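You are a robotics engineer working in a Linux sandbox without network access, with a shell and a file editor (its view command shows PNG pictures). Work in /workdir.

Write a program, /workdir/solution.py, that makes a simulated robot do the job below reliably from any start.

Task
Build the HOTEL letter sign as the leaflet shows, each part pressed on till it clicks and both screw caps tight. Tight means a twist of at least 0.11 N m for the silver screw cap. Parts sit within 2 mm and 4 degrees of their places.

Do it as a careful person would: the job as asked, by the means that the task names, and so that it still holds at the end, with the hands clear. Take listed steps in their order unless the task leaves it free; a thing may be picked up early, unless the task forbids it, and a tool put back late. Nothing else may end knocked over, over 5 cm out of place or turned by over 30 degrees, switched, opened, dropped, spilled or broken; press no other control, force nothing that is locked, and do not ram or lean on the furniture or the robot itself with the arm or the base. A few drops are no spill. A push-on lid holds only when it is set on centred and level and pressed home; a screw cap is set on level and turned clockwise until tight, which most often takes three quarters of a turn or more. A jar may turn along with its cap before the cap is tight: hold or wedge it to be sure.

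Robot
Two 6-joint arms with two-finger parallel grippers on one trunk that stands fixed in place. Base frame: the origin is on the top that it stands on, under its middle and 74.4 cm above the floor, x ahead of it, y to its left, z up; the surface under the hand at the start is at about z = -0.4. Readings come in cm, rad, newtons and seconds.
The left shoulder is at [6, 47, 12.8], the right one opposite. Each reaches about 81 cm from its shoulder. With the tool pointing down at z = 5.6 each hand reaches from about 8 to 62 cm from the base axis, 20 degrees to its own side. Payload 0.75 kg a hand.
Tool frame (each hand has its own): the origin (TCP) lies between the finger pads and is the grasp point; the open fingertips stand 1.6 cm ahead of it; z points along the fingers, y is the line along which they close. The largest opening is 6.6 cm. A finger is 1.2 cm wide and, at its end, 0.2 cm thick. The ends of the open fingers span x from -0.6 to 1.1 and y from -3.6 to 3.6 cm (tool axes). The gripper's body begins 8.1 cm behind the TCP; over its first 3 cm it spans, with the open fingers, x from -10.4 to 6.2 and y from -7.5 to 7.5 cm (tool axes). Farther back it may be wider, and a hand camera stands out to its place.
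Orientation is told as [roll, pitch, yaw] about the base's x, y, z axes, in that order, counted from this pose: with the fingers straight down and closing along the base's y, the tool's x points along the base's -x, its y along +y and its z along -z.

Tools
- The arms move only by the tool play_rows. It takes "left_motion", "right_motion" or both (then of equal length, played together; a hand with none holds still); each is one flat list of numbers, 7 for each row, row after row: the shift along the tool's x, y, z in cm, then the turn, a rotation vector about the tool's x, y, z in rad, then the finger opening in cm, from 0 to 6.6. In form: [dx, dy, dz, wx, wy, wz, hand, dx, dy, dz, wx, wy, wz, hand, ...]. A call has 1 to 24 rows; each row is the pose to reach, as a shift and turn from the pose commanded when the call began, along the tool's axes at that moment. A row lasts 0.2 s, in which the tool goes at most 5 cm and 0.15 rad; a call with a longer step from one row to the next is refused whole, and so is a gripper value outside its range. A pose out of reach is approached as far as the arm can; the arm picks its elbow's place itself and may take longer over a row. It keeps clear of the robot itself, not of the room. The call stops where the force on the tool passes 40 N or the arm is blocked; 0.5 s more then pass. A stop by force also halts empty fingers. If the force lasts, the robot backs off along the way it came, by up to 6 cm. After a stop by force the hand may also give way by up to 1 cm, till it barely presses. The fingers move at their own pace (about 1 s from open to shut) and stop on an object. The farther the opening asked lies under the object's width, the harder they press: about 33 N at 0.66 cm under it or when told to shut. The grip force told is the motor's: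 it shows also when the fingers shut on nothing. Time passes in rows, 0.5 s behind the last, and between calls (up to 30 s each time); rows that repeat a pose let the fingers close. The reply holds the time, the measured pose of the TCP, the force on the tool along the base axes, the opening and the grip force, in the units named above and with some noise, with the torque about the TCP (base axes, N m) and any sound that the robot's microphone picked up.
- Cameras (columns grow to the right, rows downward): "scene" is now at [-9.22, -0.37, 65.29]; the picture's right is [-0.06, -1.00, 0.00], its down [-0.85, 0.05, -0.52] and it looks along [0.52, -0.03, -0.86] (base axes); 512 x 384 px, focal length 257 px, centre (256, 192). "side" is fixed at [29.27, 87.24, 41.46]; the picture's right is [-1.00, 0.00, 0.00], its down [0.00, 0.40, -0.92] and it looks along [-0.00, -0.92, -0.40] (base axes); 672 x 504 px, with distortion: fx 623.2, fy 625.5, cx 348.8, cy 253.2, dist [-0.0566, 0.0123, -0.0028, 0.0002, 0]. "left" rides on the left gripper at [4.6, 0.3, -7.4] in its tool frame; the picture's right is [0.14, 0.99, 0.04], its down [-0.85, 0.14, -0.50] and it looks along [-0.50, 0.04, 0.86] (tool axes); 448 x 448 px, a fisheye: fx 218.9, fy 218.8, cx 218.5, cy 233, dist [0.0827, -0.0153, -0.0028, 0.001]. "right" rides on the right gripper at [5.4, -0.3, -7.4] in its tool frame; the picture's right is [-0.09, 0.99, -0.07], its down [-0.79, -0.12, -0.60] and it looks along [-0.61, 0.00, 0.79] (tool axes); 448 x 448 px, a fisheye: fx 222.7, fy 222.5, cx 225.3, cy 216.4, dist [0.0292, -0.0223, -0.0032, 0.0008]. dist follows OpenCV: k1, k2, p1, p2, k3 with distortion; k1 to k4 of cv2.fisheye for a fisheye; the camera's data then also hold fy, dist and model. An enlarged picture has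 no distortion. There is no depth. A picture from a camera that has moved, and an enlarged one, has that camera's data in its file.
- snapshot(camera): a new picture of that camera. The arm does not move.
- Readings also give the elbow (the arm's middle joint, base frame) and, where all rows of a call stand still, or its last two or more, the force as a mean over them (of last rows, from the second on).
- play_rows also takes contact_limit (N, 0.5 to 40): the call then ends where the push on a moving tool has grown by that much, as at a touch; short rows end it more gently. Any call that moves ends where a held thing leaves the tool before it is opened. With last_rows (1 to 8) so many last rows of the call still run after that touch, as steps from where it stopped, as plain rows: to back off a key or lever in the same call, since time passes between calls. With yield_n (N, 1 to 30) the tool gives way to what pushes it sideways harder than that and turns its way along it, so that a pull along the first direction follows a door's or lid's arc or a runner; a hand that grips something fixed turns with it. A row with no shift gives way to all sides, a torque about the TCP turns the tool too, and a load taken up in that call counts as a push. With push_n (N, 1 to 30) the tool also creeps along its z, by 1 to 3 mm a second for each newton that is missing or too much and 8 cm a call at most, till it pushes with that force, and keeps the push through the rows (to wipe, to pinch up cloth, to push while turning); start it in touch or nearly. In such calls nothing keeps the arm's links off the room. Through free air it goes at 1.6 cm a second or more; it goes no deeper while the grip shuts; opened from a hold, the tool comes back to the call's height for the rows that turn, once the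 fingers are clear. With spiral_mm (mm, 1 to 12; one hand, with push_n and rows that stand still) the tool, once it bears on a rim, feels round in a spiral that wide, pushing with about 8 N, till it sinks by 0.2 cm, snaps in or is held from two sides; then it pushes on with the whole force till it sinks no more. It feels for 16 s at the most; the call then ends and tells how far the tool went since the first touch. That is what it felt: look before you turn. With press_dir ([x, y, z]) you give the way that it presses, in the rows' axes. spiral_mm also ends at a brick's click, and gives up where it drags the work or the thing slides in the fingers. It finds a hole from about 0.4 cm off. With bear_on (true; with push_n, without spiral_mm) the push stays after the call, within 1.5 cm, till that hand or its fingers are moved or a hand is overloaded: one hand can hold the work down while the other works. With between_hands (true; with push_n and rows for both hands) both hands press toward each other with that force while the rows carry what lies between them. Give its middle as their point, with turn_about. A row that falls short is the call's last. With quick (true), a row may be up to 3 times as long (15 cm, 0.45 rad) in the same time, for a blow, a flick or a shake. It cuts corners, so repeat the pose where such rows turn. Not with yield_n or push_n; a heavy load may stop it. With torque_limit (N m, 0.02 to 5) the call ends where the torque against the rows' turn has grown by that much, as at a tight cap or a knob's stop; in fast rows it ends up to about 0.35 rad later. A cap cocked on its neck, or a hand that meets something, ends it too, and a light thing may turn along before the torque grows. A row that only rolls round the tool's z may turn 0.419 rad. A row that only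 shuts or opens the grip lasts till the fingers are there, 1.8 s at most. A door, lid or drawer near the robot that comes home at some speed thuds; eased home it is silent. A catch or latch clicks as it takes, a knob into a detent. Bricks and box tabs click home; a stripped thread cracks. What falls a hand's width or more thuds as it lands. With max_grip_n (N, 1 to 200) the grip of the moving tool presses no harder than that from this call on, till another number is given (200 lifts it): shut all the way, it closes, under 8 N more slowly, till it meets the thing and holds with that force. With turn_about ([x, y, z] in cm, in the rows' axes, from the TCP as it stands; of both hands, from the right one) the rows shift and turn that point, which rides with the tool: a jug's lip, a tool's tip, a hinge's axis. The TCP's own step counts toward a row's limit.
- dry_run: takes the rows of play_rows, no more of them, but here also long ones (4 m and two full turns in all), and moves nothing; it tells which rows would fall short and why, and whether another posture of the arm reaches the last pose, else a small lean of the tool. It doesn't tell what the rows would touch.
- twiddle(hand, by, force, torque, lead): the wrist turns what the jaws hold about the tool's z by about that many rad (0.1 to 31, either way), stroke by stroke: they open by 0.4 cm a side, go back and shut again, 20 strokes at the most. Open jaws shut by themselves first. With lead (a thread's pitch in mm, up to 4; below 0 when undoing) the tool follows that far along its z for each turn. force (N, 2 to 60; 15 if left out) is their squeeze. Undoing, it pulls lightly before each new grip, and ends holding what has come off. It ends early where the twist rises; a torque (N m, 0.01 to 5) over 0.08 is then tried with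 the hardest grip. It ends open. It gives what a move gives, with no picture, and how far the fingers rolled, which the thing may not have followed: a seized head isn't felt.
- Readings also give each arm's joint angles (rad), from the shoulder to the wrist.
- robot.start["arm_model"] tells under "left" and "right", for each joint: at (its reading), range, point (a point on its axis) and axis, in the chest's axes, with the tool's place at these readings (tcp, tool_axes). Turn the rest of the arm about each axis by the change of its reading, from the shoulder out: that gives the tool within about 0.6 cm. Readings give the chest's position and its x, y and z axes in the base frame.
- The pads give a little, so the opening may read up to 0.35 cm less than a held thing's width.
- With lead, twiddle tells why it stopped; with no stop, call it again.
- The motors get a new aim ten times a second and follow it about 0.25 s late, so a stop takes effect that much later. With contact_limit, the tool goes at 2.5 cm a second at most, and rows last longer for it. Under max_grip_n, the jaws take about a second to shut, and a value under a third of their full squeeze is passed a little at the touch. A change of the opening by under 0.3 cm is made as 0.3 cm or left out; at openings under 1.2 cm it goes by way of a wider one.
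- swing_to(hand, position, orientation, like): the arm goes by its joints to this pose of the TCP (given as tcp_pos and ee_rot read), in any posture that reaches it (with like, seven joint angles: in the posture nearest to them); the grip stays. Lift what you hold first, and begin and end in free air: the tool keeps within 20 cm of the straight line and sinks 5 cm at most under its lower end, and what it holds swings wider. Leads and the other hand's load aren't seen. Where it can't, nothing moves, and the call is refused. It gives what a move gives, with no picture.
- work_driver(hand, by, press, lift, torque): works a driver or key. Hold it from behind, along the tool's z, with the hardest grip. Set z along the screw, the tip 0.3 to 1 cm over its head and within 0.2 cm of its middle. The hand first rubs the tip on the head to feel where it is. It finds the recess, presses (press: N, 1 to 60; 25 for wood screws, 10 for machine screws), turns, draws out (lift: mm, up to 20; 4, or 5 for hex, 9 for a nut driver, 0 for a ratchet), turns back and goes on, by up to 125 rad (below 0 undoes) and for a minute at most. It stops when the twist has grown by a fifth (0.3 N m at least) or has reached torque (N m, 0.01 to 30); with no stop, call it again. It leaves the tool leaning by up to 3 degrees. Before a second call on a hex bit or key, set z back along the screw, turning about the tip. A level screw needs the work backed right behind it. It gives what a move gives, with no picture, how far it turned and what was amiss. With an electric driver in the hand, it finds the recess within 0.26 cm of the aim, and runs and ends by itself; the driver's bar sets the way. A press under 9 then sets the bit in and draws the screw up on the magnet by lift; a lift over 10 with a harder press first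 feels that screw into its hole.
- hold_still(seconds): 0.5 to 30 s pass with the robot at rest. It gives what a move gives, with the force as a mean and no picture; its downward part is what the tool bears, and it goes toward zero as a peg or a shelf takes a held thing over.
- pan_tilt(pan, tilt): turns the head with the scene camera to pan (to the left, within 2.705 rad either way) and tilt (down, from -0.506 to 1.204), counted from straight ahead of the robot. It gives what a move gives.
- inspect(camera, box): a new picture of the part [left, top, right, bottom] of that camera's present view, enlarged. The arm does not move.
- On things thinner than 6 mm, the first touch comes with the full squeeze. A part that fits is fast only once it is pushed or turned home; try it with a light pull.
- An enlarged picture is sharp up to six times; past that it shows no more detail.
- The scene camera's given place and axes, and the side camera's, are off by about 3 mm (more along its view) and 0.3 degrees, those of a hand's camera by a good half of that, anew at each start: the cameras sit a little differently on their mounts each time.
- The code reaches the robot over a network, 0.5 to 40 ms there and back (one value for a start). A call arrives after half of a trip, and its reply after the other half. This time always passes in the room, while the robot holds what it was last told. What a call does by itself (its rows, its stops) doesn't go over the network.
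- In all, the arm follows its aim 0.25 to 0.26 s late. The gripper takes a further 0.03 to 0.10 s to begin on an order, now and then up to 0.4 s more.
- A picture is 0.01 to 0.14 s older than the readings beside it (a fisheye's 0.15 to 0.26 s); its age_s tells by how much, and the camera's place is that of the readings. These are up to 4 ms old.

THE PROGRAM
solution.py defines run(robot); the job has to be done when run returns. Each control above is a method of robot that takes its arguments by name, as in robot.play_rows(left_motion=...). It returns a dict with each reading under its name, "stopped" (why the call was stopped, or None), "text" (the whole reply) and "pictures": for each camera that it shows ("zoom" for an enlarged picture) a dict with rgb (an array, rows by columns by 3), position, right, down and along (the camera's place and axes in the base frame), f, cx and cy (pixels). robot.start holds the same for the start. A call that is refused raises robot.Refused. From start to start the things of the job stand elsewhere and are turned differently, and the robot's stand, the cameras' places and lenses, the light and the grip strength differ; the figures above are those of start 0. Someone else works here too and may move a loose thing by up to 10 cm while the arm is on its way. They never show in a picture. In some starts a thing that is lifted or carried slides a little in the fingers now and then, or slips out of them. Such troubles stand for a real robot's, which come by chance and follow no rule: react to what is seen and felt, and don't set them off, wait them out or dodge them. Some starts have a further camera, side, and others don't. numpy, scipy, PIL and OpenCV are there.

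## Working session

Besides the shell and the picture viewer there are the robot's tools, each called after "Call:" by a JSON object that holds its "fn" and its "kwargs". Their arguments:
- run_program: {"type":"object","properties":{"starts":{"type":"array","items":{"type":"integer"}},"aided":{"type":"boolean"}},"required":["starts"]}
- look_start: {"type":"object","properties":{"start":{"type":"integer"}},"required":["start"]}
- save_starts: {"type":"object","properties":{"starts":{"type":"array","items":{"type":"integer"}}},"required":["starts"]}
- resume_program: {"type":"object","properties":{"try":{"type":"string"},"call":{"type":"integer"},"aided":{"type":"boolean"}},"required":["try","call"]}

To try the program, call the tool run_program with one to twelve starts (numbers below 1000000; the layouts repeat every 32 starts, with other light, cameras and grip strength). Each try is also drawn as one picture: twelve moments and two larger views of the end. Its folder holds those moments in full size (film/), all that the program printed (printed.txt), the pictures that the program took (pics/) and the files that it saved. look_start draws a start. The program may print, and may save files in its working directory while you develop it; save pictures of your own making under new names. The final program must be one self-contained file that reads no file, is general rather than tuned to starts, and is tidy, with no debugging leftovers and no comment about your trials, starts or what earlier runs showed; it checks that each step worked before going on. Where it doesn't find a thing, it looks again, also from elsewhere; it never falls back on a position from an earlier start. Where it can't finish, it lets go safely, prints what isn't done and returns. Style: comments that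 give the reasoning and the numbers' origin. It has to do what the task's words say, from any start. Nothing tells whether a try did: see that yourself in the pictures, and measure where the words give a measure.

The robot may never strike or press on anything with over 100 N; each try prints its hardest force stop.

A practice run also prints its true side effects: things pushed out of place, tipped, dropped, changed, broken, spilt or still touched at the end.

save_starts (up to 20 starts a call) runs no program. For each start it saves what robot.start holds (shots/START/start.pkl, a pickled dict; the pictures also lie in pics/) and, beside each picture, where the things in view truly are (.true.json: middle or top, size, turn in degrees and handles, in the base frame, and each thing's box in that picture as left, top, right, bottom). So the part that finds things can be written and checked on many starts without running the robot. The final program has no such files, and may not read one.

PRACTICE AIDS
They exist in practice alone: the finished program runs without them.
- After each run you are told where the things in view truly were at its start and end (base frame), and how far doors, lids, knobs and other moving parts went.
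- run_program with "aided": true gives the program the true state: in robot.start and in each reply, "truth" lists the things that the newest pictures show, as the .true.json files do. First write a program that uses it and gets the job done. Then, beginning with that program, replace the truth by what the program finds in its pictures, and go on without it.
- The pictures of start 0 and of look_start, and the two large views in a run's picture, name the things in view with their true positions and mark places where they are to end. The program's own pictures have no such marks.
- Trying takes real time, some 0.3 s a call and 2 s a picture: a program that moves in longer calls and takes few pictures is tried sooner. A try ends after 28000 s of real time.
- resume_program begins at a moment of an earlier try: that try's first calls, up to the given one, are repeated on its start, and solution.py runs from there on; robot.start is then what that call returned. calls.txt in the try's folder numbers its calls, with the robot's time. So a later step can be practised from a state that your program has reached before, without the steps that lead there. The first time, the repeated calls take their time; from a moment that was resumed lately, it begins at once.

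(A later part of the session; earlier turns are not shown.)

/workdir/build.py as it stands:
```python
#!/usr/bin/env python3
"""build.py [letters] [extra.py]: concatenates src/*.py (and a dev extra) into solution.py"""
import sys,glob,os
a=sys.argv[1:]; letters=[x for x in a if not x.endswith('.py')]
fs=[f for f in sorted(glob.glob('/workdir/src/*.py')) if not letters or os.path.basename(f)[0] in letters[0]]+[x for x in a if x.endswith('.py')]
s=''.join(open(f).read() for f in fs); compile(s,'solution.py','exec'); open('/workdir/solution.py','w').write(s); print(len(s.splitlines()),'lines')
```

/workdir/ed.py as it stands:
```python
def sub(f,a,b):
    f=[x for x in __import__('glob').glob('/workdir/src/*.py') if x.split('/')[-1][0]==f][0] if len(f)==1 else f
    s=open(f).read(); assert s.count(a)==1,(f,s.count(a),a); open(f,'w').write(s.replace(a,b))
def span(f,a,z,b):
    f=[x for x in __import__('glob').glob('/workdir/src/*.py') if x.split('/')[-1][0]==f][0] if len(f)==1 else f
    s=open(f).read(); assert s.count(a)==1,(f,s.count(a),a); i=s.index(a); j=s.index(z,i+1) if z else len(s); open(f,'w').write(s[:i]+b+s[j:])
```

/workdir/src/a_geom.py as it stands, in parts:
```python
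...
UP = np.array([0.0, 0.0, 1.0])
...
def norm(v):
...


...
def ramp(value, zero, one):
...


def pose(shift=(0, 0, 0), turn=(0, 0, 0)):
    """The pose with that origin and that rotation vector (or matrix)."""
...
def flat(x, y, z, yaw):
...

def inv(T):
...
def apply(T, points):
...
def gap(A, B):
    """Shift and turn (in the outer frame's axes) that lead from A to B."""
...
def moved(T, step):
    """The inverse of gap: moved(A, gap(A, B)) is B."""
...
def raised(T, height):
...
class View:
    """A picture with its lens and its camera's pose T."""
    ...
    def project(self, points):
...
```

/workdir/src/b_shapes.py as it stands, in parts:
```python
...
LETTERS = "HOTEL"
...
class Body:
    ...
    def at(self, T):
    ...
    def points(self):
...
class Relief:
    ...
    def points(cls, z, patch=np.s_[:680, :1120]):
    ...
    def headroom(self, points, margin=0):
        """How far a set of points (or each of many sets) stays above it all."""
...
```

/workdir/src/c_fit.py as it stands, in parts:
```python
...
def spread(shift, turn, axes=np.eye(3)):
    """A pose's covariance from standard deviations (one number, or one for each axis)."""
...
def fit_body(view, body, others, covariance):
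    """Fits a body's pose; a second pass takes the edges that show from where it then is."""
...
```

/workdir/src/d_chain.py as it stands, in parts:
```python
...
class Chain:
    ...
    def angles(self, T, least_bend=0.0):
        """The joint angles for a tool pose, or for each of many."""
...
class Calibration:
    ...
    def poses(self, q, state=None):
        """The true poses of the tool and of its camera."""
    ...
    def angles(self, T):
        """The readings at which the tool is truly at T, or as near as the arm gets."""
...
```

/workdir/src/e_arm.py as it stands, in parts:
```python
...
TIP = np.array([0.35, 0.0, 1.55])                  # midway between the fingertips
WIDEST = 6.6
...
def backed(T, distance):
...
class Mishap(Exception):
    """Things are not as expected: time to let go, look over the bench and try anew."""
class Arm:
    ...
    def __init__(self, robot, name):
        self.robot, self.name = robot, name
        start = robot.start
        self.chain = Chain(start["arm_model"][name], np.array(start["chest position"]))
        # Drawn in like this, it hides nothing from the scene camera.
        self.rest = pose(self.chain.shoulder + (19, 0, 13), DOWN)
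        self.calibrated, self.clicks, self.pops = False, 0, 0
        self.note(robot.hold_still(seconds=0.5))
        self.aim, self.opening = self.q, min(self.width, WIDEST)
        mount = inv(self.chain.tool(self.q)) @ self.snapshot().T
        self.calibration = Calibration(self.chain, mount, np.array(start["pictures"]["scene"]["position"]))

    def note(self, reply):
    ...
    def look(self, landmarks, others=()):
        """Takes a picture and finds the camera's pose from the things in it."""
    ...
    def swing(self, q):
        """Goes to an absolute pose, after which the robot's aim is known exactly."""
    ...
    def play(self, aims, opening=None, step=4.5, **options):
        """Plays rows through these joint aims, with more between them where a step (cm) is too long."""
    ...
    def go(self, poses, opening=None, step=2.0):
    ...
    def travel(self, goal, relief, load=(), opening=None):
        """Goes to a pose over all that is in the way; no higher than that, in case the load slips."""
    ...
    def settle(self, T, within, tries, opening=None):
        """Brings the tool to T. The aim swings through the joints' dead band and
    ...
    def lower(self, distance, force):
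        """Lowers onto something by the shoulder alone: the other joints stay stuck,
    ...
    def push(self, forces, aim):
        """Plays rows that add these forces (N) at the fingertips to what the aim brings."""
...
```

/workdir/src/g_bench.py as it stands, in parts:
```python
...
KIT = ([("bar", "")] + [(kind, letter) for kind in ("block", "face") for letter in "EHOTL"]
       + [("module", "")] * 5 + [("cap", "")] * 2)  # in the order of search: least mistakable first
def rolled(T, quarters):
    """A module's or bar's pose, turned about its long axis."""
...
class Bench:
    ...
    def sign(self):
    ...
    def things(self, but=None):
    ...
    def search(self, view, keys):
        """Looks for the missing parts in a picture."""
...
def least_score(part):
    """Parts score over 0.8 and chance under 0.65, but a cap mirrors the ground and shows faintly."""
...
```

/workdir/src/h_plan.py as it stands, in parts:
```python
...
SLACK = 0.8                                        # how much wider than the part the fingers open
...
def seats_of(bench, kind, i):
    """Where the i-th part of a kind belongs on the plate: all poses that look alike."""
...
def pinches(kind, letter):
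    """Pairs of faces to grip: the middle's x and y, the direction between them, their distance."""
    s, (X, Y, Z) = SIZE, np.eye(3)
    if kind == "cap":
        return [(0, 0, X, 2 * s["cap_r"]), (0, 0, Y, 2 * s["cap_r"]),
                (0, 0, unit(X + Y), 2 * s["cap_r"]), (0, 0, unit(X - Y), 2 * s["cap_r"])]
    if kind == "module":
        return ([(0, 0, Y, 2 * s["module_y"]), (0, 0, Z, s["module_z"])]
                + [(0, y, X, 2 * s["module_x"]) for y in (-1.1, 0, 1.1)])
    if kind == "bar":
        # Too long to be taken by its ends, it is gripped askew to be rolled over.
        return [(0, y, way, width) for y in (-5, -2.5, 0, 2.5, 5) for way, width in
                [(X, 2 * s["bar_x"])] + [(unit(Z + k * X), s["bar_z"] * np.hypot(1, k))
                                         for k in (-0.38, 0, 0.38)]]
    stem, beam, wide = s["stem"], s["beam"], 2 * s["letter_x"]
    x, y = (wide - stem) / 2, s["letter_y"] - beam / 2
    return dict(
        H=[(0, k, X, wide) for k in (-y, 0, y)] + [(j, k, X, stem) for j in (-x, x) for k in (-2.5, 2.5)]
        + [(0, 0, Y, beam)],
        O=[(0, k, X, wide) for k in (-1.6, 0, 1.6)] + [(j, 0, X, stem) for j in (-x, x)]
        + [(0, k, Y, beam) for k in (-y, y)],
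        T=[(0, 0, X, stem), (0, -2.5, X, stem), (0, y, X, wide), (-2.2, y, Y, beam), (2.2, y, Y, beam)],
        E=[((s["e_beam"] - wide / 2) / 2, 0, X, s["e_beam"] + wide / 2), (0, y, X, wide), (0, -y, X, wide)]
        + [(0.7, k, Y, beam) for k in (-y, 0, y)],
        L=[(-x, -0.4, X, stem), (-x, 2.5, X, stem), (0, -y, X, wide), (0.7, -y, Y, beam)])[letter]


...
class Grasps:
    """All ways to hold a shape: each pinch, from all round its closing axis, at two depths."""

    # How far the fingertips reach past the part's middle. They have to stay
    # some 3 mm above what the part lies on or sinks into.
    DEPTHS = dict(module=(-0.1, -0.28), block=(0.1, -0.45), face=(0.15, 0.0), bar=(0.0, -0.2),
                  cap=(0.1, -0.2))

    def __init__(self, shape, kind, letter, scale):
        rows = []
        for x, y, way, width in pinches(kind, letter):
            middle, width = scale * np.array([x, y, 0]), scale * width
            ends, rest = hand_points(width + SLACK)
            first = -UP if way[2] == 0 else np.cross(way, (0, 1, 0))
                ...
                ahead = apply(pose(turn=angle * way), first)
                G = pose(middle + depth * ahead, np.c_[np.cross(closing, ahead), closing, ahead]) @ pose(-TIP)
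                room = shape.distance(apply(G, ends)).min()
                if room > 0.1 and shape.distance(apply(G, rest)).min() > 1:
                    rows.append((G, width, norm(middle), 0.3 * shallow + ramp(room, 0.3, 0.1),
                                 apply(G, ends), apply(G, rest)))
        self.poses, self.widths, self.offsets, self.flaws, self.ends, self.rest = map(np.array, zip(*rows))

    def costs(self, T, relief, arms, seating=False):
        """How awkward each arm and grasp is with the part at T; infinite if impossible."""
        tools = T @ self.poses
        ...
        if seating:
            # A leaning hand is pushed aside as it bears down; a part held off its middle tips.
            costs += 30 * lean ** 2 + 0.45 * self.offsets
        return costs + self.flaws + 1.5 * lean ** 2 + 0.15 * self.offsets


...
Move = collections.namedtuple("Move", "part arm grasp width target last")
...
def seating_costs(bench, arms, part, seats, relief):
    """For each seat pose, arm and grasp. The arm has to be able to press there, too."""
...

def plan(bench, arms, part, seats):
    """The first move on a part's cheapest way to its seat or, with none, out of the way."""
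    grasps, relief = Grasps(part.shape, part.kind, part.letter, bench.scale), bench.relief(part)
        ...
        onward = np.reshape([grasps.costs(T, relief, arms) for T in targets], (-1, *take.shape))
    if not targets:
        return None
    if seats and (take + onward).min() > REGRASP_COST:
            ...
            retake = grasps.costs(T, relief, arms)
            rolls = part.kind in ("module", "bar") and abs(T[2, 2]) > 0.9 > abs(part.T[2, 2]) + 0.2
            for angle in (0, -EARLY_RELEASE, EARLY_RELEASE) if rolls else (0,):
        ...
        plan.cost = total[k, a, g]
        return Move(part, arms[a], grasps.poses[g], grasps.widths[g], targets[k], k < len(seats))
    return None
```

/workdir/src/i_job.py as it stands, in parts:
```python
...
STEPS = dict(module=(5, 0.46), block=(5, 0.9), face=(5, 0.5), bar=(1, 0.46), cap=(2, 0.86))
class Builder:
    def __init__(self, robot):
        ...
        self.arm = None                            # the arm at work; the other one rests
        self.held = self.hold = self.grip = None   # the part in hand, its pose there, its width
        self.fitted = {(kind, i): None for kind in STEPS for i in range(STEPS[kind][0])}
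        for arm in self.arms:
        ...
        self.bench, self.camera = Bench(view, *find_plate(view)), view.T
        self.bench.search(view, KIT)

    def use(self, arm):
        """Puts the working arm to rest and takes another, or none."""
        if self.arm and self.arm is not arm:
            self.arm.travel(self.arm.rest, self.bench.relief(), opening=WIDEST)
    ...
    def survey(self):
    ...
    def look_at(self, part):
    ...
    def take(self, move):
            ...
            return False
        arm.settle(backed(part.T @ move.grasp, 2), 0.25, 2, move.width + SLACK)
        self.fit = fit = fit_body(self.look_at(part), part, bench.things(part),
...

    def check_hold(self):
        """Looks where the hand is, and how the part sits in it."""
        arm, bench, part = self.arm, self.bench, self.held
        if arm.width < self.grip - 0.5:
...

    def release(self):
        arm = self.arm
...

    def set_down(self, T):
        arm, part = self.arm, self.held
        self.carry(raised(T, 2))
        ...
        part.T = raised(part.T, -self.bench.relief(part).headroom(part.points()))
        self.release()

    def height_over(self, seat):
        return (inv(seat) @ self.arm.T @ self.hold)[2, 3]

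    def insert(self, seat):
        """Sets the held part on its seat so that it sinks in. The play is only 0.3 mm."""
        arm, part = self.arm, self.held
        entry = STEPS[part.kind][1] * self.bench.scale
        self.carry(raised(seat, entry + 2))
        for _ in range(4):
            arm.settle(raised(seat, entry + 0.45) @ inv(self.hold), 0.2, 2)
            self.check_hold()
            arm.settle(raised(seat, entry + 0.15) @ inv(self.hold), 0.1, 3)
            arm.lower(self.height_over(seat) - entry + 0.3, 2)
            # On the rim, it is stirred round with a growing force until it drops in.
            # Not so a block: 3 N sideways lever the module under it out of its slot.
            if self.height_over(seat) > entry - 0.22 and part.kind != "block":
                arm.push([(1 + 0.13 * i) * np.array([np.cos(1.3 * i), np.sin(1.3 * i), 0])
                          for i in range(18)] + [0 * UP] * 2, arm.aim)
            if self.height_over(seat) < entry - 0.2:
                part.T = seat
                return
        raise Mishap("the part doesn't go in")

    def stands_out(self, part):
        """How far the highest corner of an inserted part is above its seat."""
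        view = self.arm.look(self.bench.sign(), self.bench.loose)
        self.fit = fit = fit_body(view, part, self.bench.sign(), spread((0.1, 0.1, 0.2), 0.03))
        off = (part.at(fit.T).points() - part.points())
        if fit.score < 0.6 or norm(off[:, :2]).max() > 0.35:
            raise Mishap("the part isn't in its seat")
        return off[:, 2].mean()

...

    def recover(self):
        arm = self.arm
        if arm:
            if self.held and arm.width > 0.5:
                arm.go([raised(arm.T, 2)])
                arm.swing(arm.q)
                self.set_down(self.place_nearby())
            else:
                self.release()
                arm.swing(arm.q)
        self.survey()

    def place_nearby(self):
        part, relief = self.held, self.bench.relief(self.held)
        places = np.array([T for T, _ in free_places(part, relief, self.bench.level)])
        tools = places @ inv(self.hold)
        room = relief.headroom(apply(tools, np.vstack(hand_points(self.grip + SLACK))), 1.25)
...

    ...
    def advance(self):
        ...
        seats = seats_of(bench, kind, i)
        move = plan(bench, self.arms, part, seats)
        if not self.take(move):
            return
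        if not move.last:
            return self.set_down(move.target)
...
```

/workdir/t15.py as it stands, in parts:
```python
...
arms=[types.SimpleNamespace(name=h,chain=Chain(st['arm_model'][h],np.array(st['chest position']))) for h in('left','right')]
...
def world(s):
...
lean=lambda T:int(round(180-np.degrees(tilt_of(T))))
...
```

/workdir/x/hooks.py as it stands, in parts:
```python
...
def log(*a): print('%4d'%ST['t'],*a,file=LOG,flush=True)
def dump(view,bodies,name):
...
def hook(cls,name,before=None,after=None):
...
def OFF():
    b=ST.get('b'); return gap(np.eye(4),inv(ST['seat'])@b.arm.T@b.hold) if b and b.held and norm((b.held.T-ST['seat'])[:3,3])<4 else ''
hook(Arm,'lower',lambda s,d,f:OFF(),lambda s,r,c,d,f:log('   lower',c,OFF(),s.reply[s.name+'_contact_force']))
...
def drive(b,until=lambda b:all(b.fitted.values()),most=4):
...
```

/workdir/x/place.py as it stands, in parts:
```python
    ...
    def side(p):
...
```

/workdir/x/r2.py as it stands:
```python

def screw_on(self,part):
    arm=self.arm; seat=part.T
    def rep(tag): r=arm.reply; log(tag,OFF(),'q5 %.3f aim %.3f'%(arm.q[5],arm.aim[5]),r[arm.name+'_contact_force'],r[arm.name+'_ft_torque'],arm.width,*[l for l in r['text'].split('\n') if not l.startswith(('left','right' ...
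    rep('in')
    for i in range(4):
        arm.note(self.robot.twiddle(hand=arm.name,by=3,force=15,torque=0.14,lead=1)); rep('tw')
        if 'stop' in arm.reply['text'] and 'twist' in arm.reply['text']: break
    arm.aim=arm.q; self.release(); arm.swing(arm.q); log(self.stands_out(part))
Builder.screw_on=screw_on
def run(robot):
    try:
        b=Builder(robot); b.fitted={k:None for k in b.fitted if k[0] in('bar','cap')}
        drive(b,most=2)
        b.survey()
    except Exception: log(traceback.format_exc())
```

View /workdir/v/a.png

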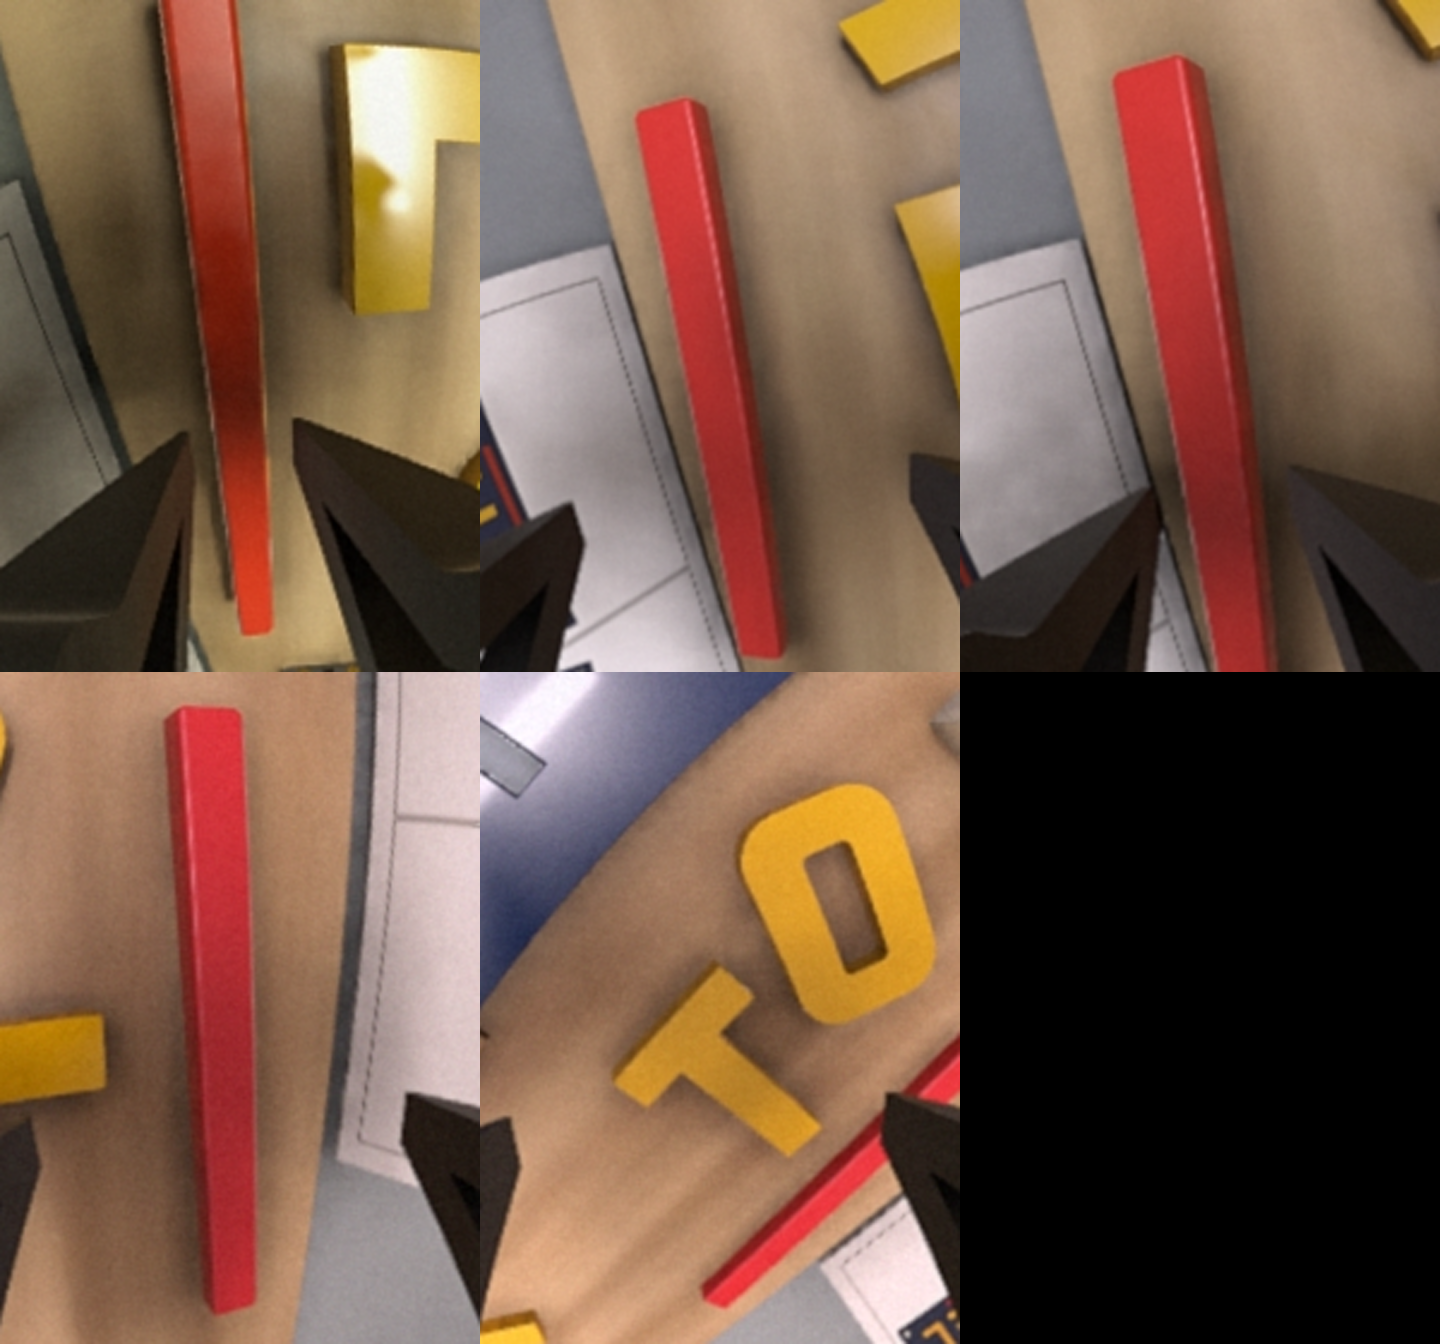

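```bash
cd /workdir
python3 - <<'E'
from ed import *
# planner
span('h','''        # Too long to be taken by its ends''','''    stem, beam, wide''','''        return [(0, y, way, width) for y in (-5.5, -1.5, 1.5, 5.5)
                for way, width in ((X, 2 * s["bar_x"]), (Z, s["bar_z"]))]
''')
sub('h','''        rows = []
        for x, y, way''','''        # A cap is to be turned, so it is held near the tool's axis.
        tip, rows = TIP - (0.2 * (kind == "cap"), 0, 0), []
        for x, y, way''')
sub('h','''closing, ahead]) @ pose(-TIP)''','''closing, ahead]) @ pose(-tip)''')
sub('h','''                    rows.append((G, width, norm(middle), 0.3 * shallow + ramp(room, 0.3, 0.1),
''','''                    out_of_view = apply(inv(G), shape.corners)[:, 0].max() > 8.5
                    rows.append((G, width, norm(middle), 0.3 * (shallow + out_of_view) + ramp(room, 0.3, 0.1),
''')
sub('h','''            costs += 30 * lean ** 2 + 0.45 * self.offsets
''','''            costs += 30 * lean ** 2 + 0.45 * self.offsets
            costs[:, (lean > 0.1) & (self.kind == "cap")] = np.inf
''')
sub('h','''        self.poses, self.widths,''','''        self.kind = kind
        self.poses, self.widths,''')
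sub('h','''part.kind in ("module", "bar") and abs(T''','''part.kind == "module" and abs(T''')
sub('h','''bar=(0.0, -0.2)''','''bar=(0.05, -0.15)''')
open('src/h_plan.py','a').write('''

def plan_hand_over(bench, arms, part, seats):
    """The two moves that roll a bar by a quarter turn on its way: one hand passes it
    to the other, each leaning 45 degrees to its own side. One hand alone can't lean far enough."""
    grasps, relief = Grasps(part.shape, part.kind, part.letter, bench.scale), bench.relief(part)
    take = grasps.costs(part.T, relief, arms) + np.where(grasps.offsets > 4, 0, np.inf)
    finish = seating_costs(bench, arms, part, seats, relief) + np.where(grasps.offsets < 4, 0, np.inf)
    best, moves = np.inf, None
    for x, yaw, quarters in itertools.product((34, 42), (-np.pi / 2, np.pi / 2), range(4)):
        T = rolled(flat(x, 0, 0, yaw), quarters + 0.5)
        T = raised(T, 3 - relief.headroom(part.at(T).points(), 2.5))
        there = grasps.costs(T, relief, arms)
        there[np.outer((1, -1), (T @ grasps.poses)[:, 1, 2]) > -0.6] = np.inf
        for a, b in ((0, 1), (1, 0)):
            first, second = take[a] + there[a], there[b] + finish[:, b]
            if first.min() + second.min() < best:
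                best, g = first.min() + second.min(), first.argmin()
                plan.cost = best
                k, h = np.unravel_index(second.argmin(), second.shape)
                moves = (Move(part, arms[a], grasps.poses[g], grasps.widths[g], T, False),
                         Move(part, arms[b], grasps.poses[h], grasps.widths[h], seats[k], True))
    return moves
''')
sub('e','''        self.calibrated, self.clicks, self.pops = False, 0, 0
''','''        self.calibrated, self.clicks, self.pops = False, 0, 0
        self.held = self.hold = self.grip = None   # the part in hand, its pose there, its width
''')
s=open('src/i_job.py').read()
s=s.replace('''        self.held = self.hold = self.grip = None   # the part in hand, its pose there, its width\n''','')
import re
s=s.replace('self.arm, self.held','self.arm, self.arm.held').replace('self.bench, self.held','self.bench, self.arm.held')
s=re.sub(r'self\.(held|hold|grip)\b',r'arm.\1',s)
open('src/i_job.py','w').write(s)
span('i','''        arm.settle(backed(part.T @ move.grasp, 2), 0.25, 2''','''    def check_hold''','''        self.close_on(move, spread((0.12, 0.12, 0.03), (0.005, 0.005, 0.03)))
        return True

    def close_on(self, move, covariance):
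        """Takes a last look from 2 cm, goes down and shuts the fingers."""
        arm, part = move.arm, move.part
        arm.settle(backed(part.T @ move.grasp, 2), 0.25, 2, move.width + SLACK)
        self.fit = fit = fit_body(self.look_at(part), part, self.bench.things(part), covariance)
        if fit.score < least_score(part) - 0.2:
            raise Mishap("the part has just been moved")
        part.T = fit.T
        arm.settle(part.T @ move.grasp, 0.13, 3)
        arm.play([arm.aim], 0)
        # The pads give by about 1 mm.
        if abs(arm.width + 0.1 - move.width) > 0.25:
            raise Mishap("the fingers didn't get the part")
        # Closing has centred and aligned it.
        slide = gap(inv(move.grasp), inv(arm.T) @ part.T) * [1, 0, 1, 0, 1, 0]
        arm.held, arm.hold, arm.grip = part, moved(inv(move.grasp), slide), arm.width

    def hand_over(self, place, move):
        """Holds the part out, for the other hand to take."""
        giver, bench = self.arm, self.bench
        self.carry(place)
        self.arm = move.arm
        self.arm.travel(backed(move.part.T @ move.grasp, 6), bench.relief(), opening=move.width + SLACK)
        self.look_at(move.part)
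        self.close_on(move, spread(0.2, 0.02))
        giver.release(6)
        giver.travel(giver.rest, bench.relief(), opening=WIDEST)

    def carry(self, T):
        """Brings the held part to a pose."""
        arm = self.arm
        load = [apply(arm.hold, arm.held.shape.points[::4])]
        arm.travel(T @ inv(arm.hold), self.bench.relief(arm.held), load)
        self.check_hold()

''')
span('i','''    def release(self)''','''    def set_down''','')
s=open('src/i_job.py').read().replace('self.release()','self.arm.release()'); open('src/i_job.py','w').write(s)
open('src/e_arm.py','a').write('''
    def release(self, retreat=3.5):
        self.held = None
        self.play([self.aim] * 2, self.width + SLACK + 0.1)
        self.go([backed(self.T, retreat)])

    def height_over(self, T):
        return (self.T @ self.hold - T)[2, 3]
''')
span('i','''    def height_over''','''    def stands_out''','''    def insert(self, seat):
        """Sets the held part on its seat so that it sinks in. The play is only 0.3 mm."""
        arm, part = self.arm, self.arm.held
        entry = STEPS[part.kind][1] * self.bench.scale
        rim, along = raised(seat, entry), seat[:3, 1]
        if part.kind == "bar":
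            # It dips in with one end, 7 mm short, and slides on until the other end drops.
            rim = moved(rim, np.r_[0.3 * UP - 0.7 * along, 0.035 * np.cross(UP, along)])
        self.carry(raised(rim, 2))
        for _ in range(4):
            arm.settle(raised(rim, 0.45) @ inv(arm.hold), 0.2, 2)
            self.check_hold()
            arm.settle(raised(rim, 0.15) @ inv(arm.hold), 0.1, 3)
            arm.lower(arm.height_over(seat) - entry + 0.3, 2)
            # On the rim, it is stirred round with a growing force until it drops in.
            # Not so a block: 3 N sideways lever the module under it out of its slot.
            aim, stir = arm.aim, np.array([(np.cos(1.3 * i), np.sin(1.3 * i), 0) for i in range(18)])
            if arm.height_over(seat) > entry - 0.22 and part.kind != "block":
                arm.push([*np.linspace([1], [3.3], 18) * stir, 0 * UP, 0 * UP], aim)
            if part.kind == "bar":
                arm.push([*np.linspace(2 * along, 12 * along, 18) + 2 * stir, 7 * along, 5 * along], aim)
            if arm.height_over(seat) < entry - 0.2:
                part.T = seat
                return
        raise Mishap("the part doesn't go in")

''')
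sub('i','''        part, relief = arm.held, self.bench.relief(arm.held)''','''        arm, part = self.arm, self.arm.held
        relief = self.bench.relief(part)''')
span('i','''    def recover(self)''','''    def place_nearby''','''    def recover(self):
        """Sets down what is held, draws the arms in and looks over the bench anew."""
        for arm in sorted(self.arms, key=lambda arm: arm.held is not None):
            if norm((arm.T - arm.rest)[:3, 3]) > 5:
                self.arm = arm
                if arm.held and arm.width > 0.5:
                    arm.go([raised(arm.T, 2)])
                    arm.swing(arm.q)
                    self.set_down(self.place_nearby())
                else:
                    arm.release()
                    arm.swing(arm.q)
                self.use(None)
        self.survey()

''')
sub('i','''        move = plan(bench, self.arms, part, seats)
        if not self.take(move):
            return
''','''        if kind == "bar" and abs(part.T[2, 2]) < 0.7:
            first, move = plan_hand_over(bench, self.arms, part, seats)
            if not self.take(first):
                return
            self.hand_over(first.target, move)
        else:
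            move = plan(bench, self.arms, part, seats)
            if not self.take(move):
                return
''')
sub('i','''        self.bench.search(view, KIT)

    def use''','''        self.bench.search(view, KIT)
        for arm in self.arms[::-1]:
            self.use(arm)

    def use''')
s=open('x/hooks.py').read()
s=s.replace('s.hold','s.arm.hold').replace('b.hold','b.arm.hold').replace('b and b.held','b and b.arm and b.arm.held').replace('b.held','b.arm.held')
s+='''
hook(Builder,'hand_over',None,lambda s,r,c,p,m:(log('  ',ST['l'],'HANDED %.2f w %.2f'%(s.fit.score,m.arm.width),gap(inv(m.grasp),m.arm.hold)),dump(ST['v'],s.bench.things(),'hand')))
def peek(b,point,half=12,cam='scene'):
    v=View(b.robot.start['pictures'][cam]); v.T=b.camera if cam=='scene' else v.T
    u=v.project(np.array(point)); r=half*v.f[0]/norm(point-v.T[:3,3])
    im=b.robot.inspect(camera=cam,box=[float(x) for x in (u[0]-r,u[1]-.75*r,u[0]+r,u[1]+.75*r)])['pictures']['zoom']['rgb']
    ST['n']+=1; cv2.imwrite('%03dpeek.jpg'%ST['n'],np.uint8(im)[...,::-1]); log('   #%d peek'%ST['n'])
'''
open('x/hooks.py','w').write(s)
open('x/r2.py','w').write('''
def screw_on(self,part):
    arm=self.arm; seat=part.T
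    def rep(tag): r=arm.reply; log(tag,OFF(),'q5 %.3f aim %.3f'%(arm.q[5],arm.aim[5]),r[arm.name+'_contact_force'],r[arm.name+'_ft_torque'],arm.width,{k:v for k,v in r.items() if not k.startswith(('left','right','chest','head','t','pic'))},*[l for l in r['text'].split('\\n') if not l.startswith(('left','right','chest','head','t:'))])
    rep('in')
    for i in range(4):
        arm.note(self.robot.twiddle(hand=arm.name,by=3,force=15,torque=0.14,lead=1)); rep('tw')
        v=arm.look(self.bench.sign()); dump(v,[self.bench.plate,part],'tw')
    arm.aim=arm.q; arm.release(); arm.swing(arm.q); log(self.stands_out(part))
Builder.screw_on=screw_on
def pk(s,*a):
    b=ST.get('b')
    if b and s.held and s.held.kind=='bar': peek(b,ST['seat'][:3,3])
hook(Arm,'push',None,pk); hook(Arm,'lower',None,pk)
def run(robot):
    b=Builder(robot); al=b.fitted
    for kind in('bar','cap'):
        try:
            b.fitted={k:None for k in al if k[0]==kind}; ST['mis']=0
            drive(b,most=1); b.recover()
        except Exception: log(traceback.format_exc())
''')
E
cat t15.py; ./build.py x/hooks.py x/r2.py
```

```text
from dev import *
import time,sys,types
exec(load(*'abcdefgh'))
st=pickle.load(open('shots/0/start.pkl','rb'))
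arms=[types.SimpleNamespace(name=h,chain=Chain(st['arm_model'][h],np.array(st['chest position']))) for h in('left','right')]
WW=pickle.load(open('worlds.pkl','rb'))
def world(s):
    b=Bench.__new__(Bench)
    if s in WW: T,k,_,cl,L=WW[s]
    else:
        TR=truth(s); bar=[t for t in TR if 'bar' in t['name']][0]; k=bar['size'][0]/18; z=bar['foot_top_z'][0]+1.1*k; cl=0
        v=View(pic(glob.glob(f'shots/{s}/pics/*scene.png')[0])); im=v.rgb
        c=max(cv2.findContours(((im[...,2]>im[...,0]*1.25)&(im[...,2]>im[...,1]*1.15)).astype('u1'),cv2.RETR_EXTERNAL,cv2.CHAIN_APPROX_NONE)[0],key=cv2.contourArea)[:,0]
        (x,y),(w,h),a=cv2.minAreaRect(v.on_level(c,z)[:,:2].astype('f4')); T=flat(x+.3,y,z,np.radians(a if w>h else a+90)%np.pi-np.pi); L=[]
        for t in TR:
            w=t['name'].split(); kind=w[-1]; P=flat(*(np.array(t['centre'])-[0,0,.23*(kind=='block')]),np.radians(t['yaw'])+(kind=='bar')*np.pi/2)
            if t['tilt']==90: P=rolled(P,(-1)**len(L))
            L.append((kind,w[2].upper() if len(w)==4 else '',P))
    b.scale=k; b.shapes=kit_shapes(k); b.plate=Body(b.shapes['plate',''],T,'plate'); b.mat=Body(b.shapes['mat',''],T,'mat'); b.room=surroundings(T,k); b.seated=[]; b.level=T[2,3]-1.1*k
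    b.floor=Relief(-9,[b.mat]+b.room).heights; b.cluttered=cl; b.loose=[Body(b.shapes[a,c],P,a,c) for a,c,P in L]; return b
lean=lambda T:int(round(180-np.degrees(tilt_of(T))))
if __name__=='__main__':
  for s in map(int,sys.argv[1:]):
    b=world(s); t0=time.time(); out=[]; n=0; Grasps.cache_clear()
    for kind,cnt in(('module',5),('block',5),('face',5),('bar',1),('cap',2)):
        todo=list(range(cnt))
        while todo:
            opts=[(min(direct_cost(b,arms,p,seats_of(kind,i,b.scale)),9),i,j) for i in todo for j,p in enumerate(b.loose) if p.kind==kind and p.letter in('',LETTERS[i])]
            if not opts: break
            _,i,j=min(opts); p=b.loose[j]; todo.remove(i); o=[]
            for hop in range(5):
                m=plan(b,arms,p,seats_of(kind,i,b.scale))
                if not m: o.append('NONE'); break
                n+=1; o.append('%s%d/%d'%(m.arm.name[0],lean(p.T@m.grasp),lean(m.target@m.grasp))+('' if m.last else '@%d,%d'%tuple(m.target[:2,3]))+('(%.1f)'%plan.cost if not hop else '')); p.T=levelled(m.target)
                p.T=raised(p.T,-b.relief(p).headroom(apply(p.T,p.shape.corners))) if not m.last else p.T
                if m.last: break
            b.loose.remove(p); b.seated.append(p)
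            if len(o)>1 or not m or plan.cost>1.5: out.append(kind[:2]+p.letter+':'+' '.join(o))
    print(s,n,'%ds'%(time.time()-t0),' | '.join(out),flush=True)
1914 lines
```

```bash
cd /workdir && sed -i 's/seats_of(kind,i,b.scale)/seats_of(b,kind,i)/g' t15.py && cat > t16.py <<'E'
from t15 import *
import t15
globals().update(vars(t15)); __name__='x'
np.set_printoptions(precision=1,suppress=True)
for s in (1,3,4,19,20,24,25,30,31):
    b=world(s); bar=[p for p in b.loose if p.kind=='bar'][0]
    for p in list(b.loose):
        if p.kind in('block','face'): p.T=seats_of(b,p.kind,LETTERS.index(p.letter))[0]; b.seated.append(p)
    b.loose=[p for p in b.loose if p.kind in('bar','cap')]
    t=time.time(); r=plan_hand_over(b,arms,bar,seats_of(b,'bar',0))
    if r:
        f,m=r; print(s,'%.1f'%plan.cost,f.arm.name,apply(f.grasp,TIP),lean(bar.T@f.grasp),lean(f.target@f.grasp),f.target[:3,3],(f.target@f.grasp)[:3,0],'|',apply(m.grasp,TIP),lean(f.target@m.grasp),(f.target@m.grasp)[:3,0],lean(m.target@m.grasp),f.arm.chain.angles(f.target@f.grasp),m.arm.chain.angles(f.target@m.grasp),'%.1fs'%(time.time()-t))
    else: print(s,None)
E
OMP_NUM_THREADS=1 python3 t16.py
```

```text
1 12.6 right [0.  5.3 0. ] 20 48 [34.   0.   8.6] [-0.9 -0.2  0.2] | [ 0.   1.5 -0.1] 48 [-0.9  0.2  0.2] 20 [0.7 0.9 1.  0.9 1.2 0.2] [-0.7  0.8  1.2 -0.9  1.1 -0.2] 0.3s
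3 7.6 right [ 0.  -5.2  0. ] 10 46 [34.   0.   8.5] [-1.  -0.1  0.1] | [0.  1.4 0. ] 46 [-1.   0.1  0.1] 10 [0.9 0.6 1.6 1.  0.8 0.1] [-0.8  0.7  1.3 -0.9  0.9 -0.2] 0.2s
4 None
19 8.1 right [-0.   5.4  0. ] 10 46 [34.  0.  9.] [-1.  -0.1  0.1] | [ 0.   1.5 -0. ] 46 [-1.   0.1  0.1] 10 [0.7 0.8 1.2 0.9 1.  0.2] [-0.8  0.7  1.3 -0.9  0.9 -0.2] 0.3s
20 8.3 right [-0.1  5.3  0. ] 0 45 [34.   0.   8.4] [-1.  0.  0.] | [ 0.  -1.4  0. ] 46 [-1.   0.1  0.1] 10 [0.9 0.5 1.7 1.  0.5 0.2] [-0.8  0.7  1.3 -0.9  0.9 -0.2] 0.3s
24 11.0 right [ 0.  -5.1  0. ] 10 46 [34.   0.   8.4] [-1.  -0.1  0.1] | [ 0.   1.5 -0.1] 48 [-0.9  0.2  0.2] 20 [0.9 0.6 1.6 1.  0.8 0.1] [-0.7  0.8  1.2 -0.9  1.1 -0.2] 0.3s
25 7.0 right [-0.  -5.5  0. ] 10 46 [34.   0.   8.4] [-1.  -0.1  0.1] | [ 0.   1.5 -0. ] 46 [-1.   0.1  0.1] 10 [0.9 0.6 1.6 1.  0.8 0.1] [-0.8  0.7  1.3 -0.9  0.9 -0.2] 0.3s
30 None
31 7.9 right [-0.  -5.2  0. ] 10 46 [34.   0.   8.8] [-1.  -0.1  0.1] | [ 0.   1.4 -0. ] 46 [-1.   0.1  0.1] 10 [0.9 0.6 1.6 1.  0.8 0.2] [-0.8  0.7  1.3 -0.9  0.9 -0.2] 0.2s
```

```bash
cd /workdir && python3 - <<'E'
from ed import *
span('h','''def plan_hand_over''','','''def plan_hand_over(bench, arms, part, seats):
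    """The two moves that roll a bar by a quarter turn: one hand passes it to the other,
    each leaning 45 degrees to its own side. One hand alone can't lean far enough."""
    grasps, relief = Grasps(part.shape, part.kind, part.letter, bench.scale), bench.relief(part)
    take, by_end, options = grasps.costs(part.T, relief, arms), grasps.offsets > 4, []
    for x, yaw, quarters in itertools.product((34, 42), (-np.pi / 2, np.pi / 2), range(4)):
        T = rolled(flat(x, 0, 0, yaw), quarters + 0.5)
        T = raised(T, 3 - relief.headroom(part.at(T).points(), 2.5))
        there = grasps.costs(T, relief, arms)
        there[np.outer((1, -1), (T @ grasps.poses)[:, 1, 2]) > -0.6] = np.inf
        for a, arm in enumerate(arms):
            first, second = np.where(by_end, take[a] + there[a], np.inf), np.where(by_end, np.inf, there)
            g, second[a] = first.argmin(), np.inf
            options.append((first[g] + second.min(), second,
                            Move(part, arm, grasps.poses[g], grasps.widths[g], T, False)))
    cost, second, first = min(options, key=lambda option: option[0])
    then = plan(bench, arms, part, seats, second) if np.isfinite(cost) else []
    return then and [first, *then]
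''')
sub('h','''def plan(bench, arms, part, seats):
    """The first move on a part's cheapest way to its seat or, with none, out of the way."""''','''def plan(bench, arms, part, seats, take=None):
    """The first move, if any, on a part's cheapest way to its seat or, with no seat, aside."""''')
sub('h','''    take = grasps.costs(part.T, relief, arms)
    if seats:''','''    take = grasps.costs(part.T, relief, arms) if take is None else take
    if seats:''')
sub('h','''    if not targets:
        return None''','''    if not targets:
        return []''')
sub('h','''        return Move(part, arms[a], grasps.poses[g], grasps.widths[g], targets[k], k < len(seats))
    return None''','''        return [Move(part, arms[a], grasps.poses[g], grasps.widths[g], targets[k], k < len(seats))]
    return []''')
span('i','''        if kind == "bar" and abs(part.T[2, 2]) < 0.7:''','''        if not move.last:''','''        on_its_side = kind == "bar" and abs(part.T[2, 2]) < 0.7
        moves = (plan_hand_over if on_its_side else plan)(bench, self.arms, part, seats)
        if not self.take(moves[0]):
            return
        move = moves[-1]
        if len(moves) > 1:
            self.hand_over(moves[0].target, move)
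''')
E
sed -i 's/lean(m.target@m.grasp),f.arm/lean(m.target@m.grasp),m.last,m.target[:3,3],f.arm/' t16.py; sed -i 's/m=plan(b,arms,p,seats_of(b,kind,i))$/m=(plan(b,arms,p,seats_of(b,kind,i)) or [None])[0]/' t15.py;  OMP_NUM_THREADS=1 python3 t16.py
```

```text
1 8.1 right [0.  5.3 0. ] 20 48 [34.   0.   8.6] [-0.9 -0.2  0.2] | [ 0.   1.5 -0.1] 48 [-0.9  0.2  0.2] 20 True [23.1 -6.7  1.9] [0.7 0.9 1.  0.9 1.2 0.2] [-0.7  0.8  1.2 -0.9  1.1 -0.2] 0.7s
3 5.2 right [ 0.  -5.2  0. ] 10 46 [42.   0.   8.5] [-1.  -0.1  0.1] | [0.  1.4 0. ] 46 [-1.   0.1  0.1] 10 True [22.5  0.5  1.9] [0.7 0.7 1.3 0.9 0.9 0.2] [-0.7  0.9  1.  -0.8  1.1 -0.2] 0.7s
4 7.8 right [-0.1 -5.1  0. ] 0 45 [42.   0.   8.6] [-1. -0.  0.] | [ 0.  -1.4 -0.1] 45 [-1. -0.  0.] 0 False [12.7 -1.9  0.7] [0.8 0.6 1.4 0.9 0.7 0.2] [-0.7  0.7  1.3 -0.9  0.8 -0.2] 0.7s
19 4.5 right [-0.   5.4  0. ] 10 46 [34.  0.  9.] [-1.  -0.1  0.1] | [ 0.   1.5 -0. ] 46 [-1.   0.1  0.1] 10 True [20.6 -2.3  2.3] [0.7 0.8 1.2 0.9 1.  0.2] [-0.8  0.7  1.3 -0.9  0.9 -0.2] 0.7s
20 7.3 right [-0.1  5.3  0. ] 0 45 [42.   0.  11.9] [-1.  0.  0.] | [0.  1.4 0.1] 45 [-1.  0.  0.] 0 False [34.6 11.9  1.1] [0.8 0.6 1.4 0.8 0.7 0.3] [-0.7  0.7  1.2 -0.8  0.8 -0.3] 0.7s
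24 10.3 right [ 0.1 -5.1  0. ] 0 45 [42.   0.   8.4] [-1. -0.  0.] | [ 0.  -1.4  0.1] 45 [-1. -0. -0.] 0 False [15.1 -2.3  0.5] [0.8 0.6 1.4 0.9 0.7 0.2] [-0.7  0.7  1.3 -0.9  0.8 -0.2] 0.6s
25 7.3 right [-0.  -5.5  0. ] 10 46 [42.   0.   5.7] [-1.  -0.1  0.1] | [ 0.  -1.5 -0.1] 45 [-1. -0.  0.] 0 False [12.8  3.5  0.1] [0.7 0.8 1.3 1.  0.9 0.1] [-0.7  0.7  1.3 -0.9  0.7 -0.1] 0.6s
30 7.9 right [ 0.1 -5.4  0. ] 0 45 [42.   0.   8.6] [-1. -0.  0.] | [ 0.  -1.5  0.1] 45 [-1. -0. -0.] 0 False [15.1 -2.3  0.4] [0.8 0.6 1.4 0.9 0.7 0.2] [-0.7  0.7  1.3 -0.9  0.8 -0.2] 0.7s
31 7.2 right [-0.1 -5.2  0. ] 0 45 [42.   0.   8.8] [-1. -0.  0.] | [ 0.  -1.4 -0.1] 45 [-1. -0.  0.] 0 False [15.   8.3  0.7] [0.8 0.6 1.4 0.9 0.7 0.2] [-0.7  0.7  1.3 -0.9  0.8 -0.2] 0.6s
```

```bash
cd /workdir && sed -i 's/costs += 30 \* lean/costs += 50 * lean/' src/h_plan.py && ./build.py x/hooks.py x/r2.py
```

```text
1909 lines
```

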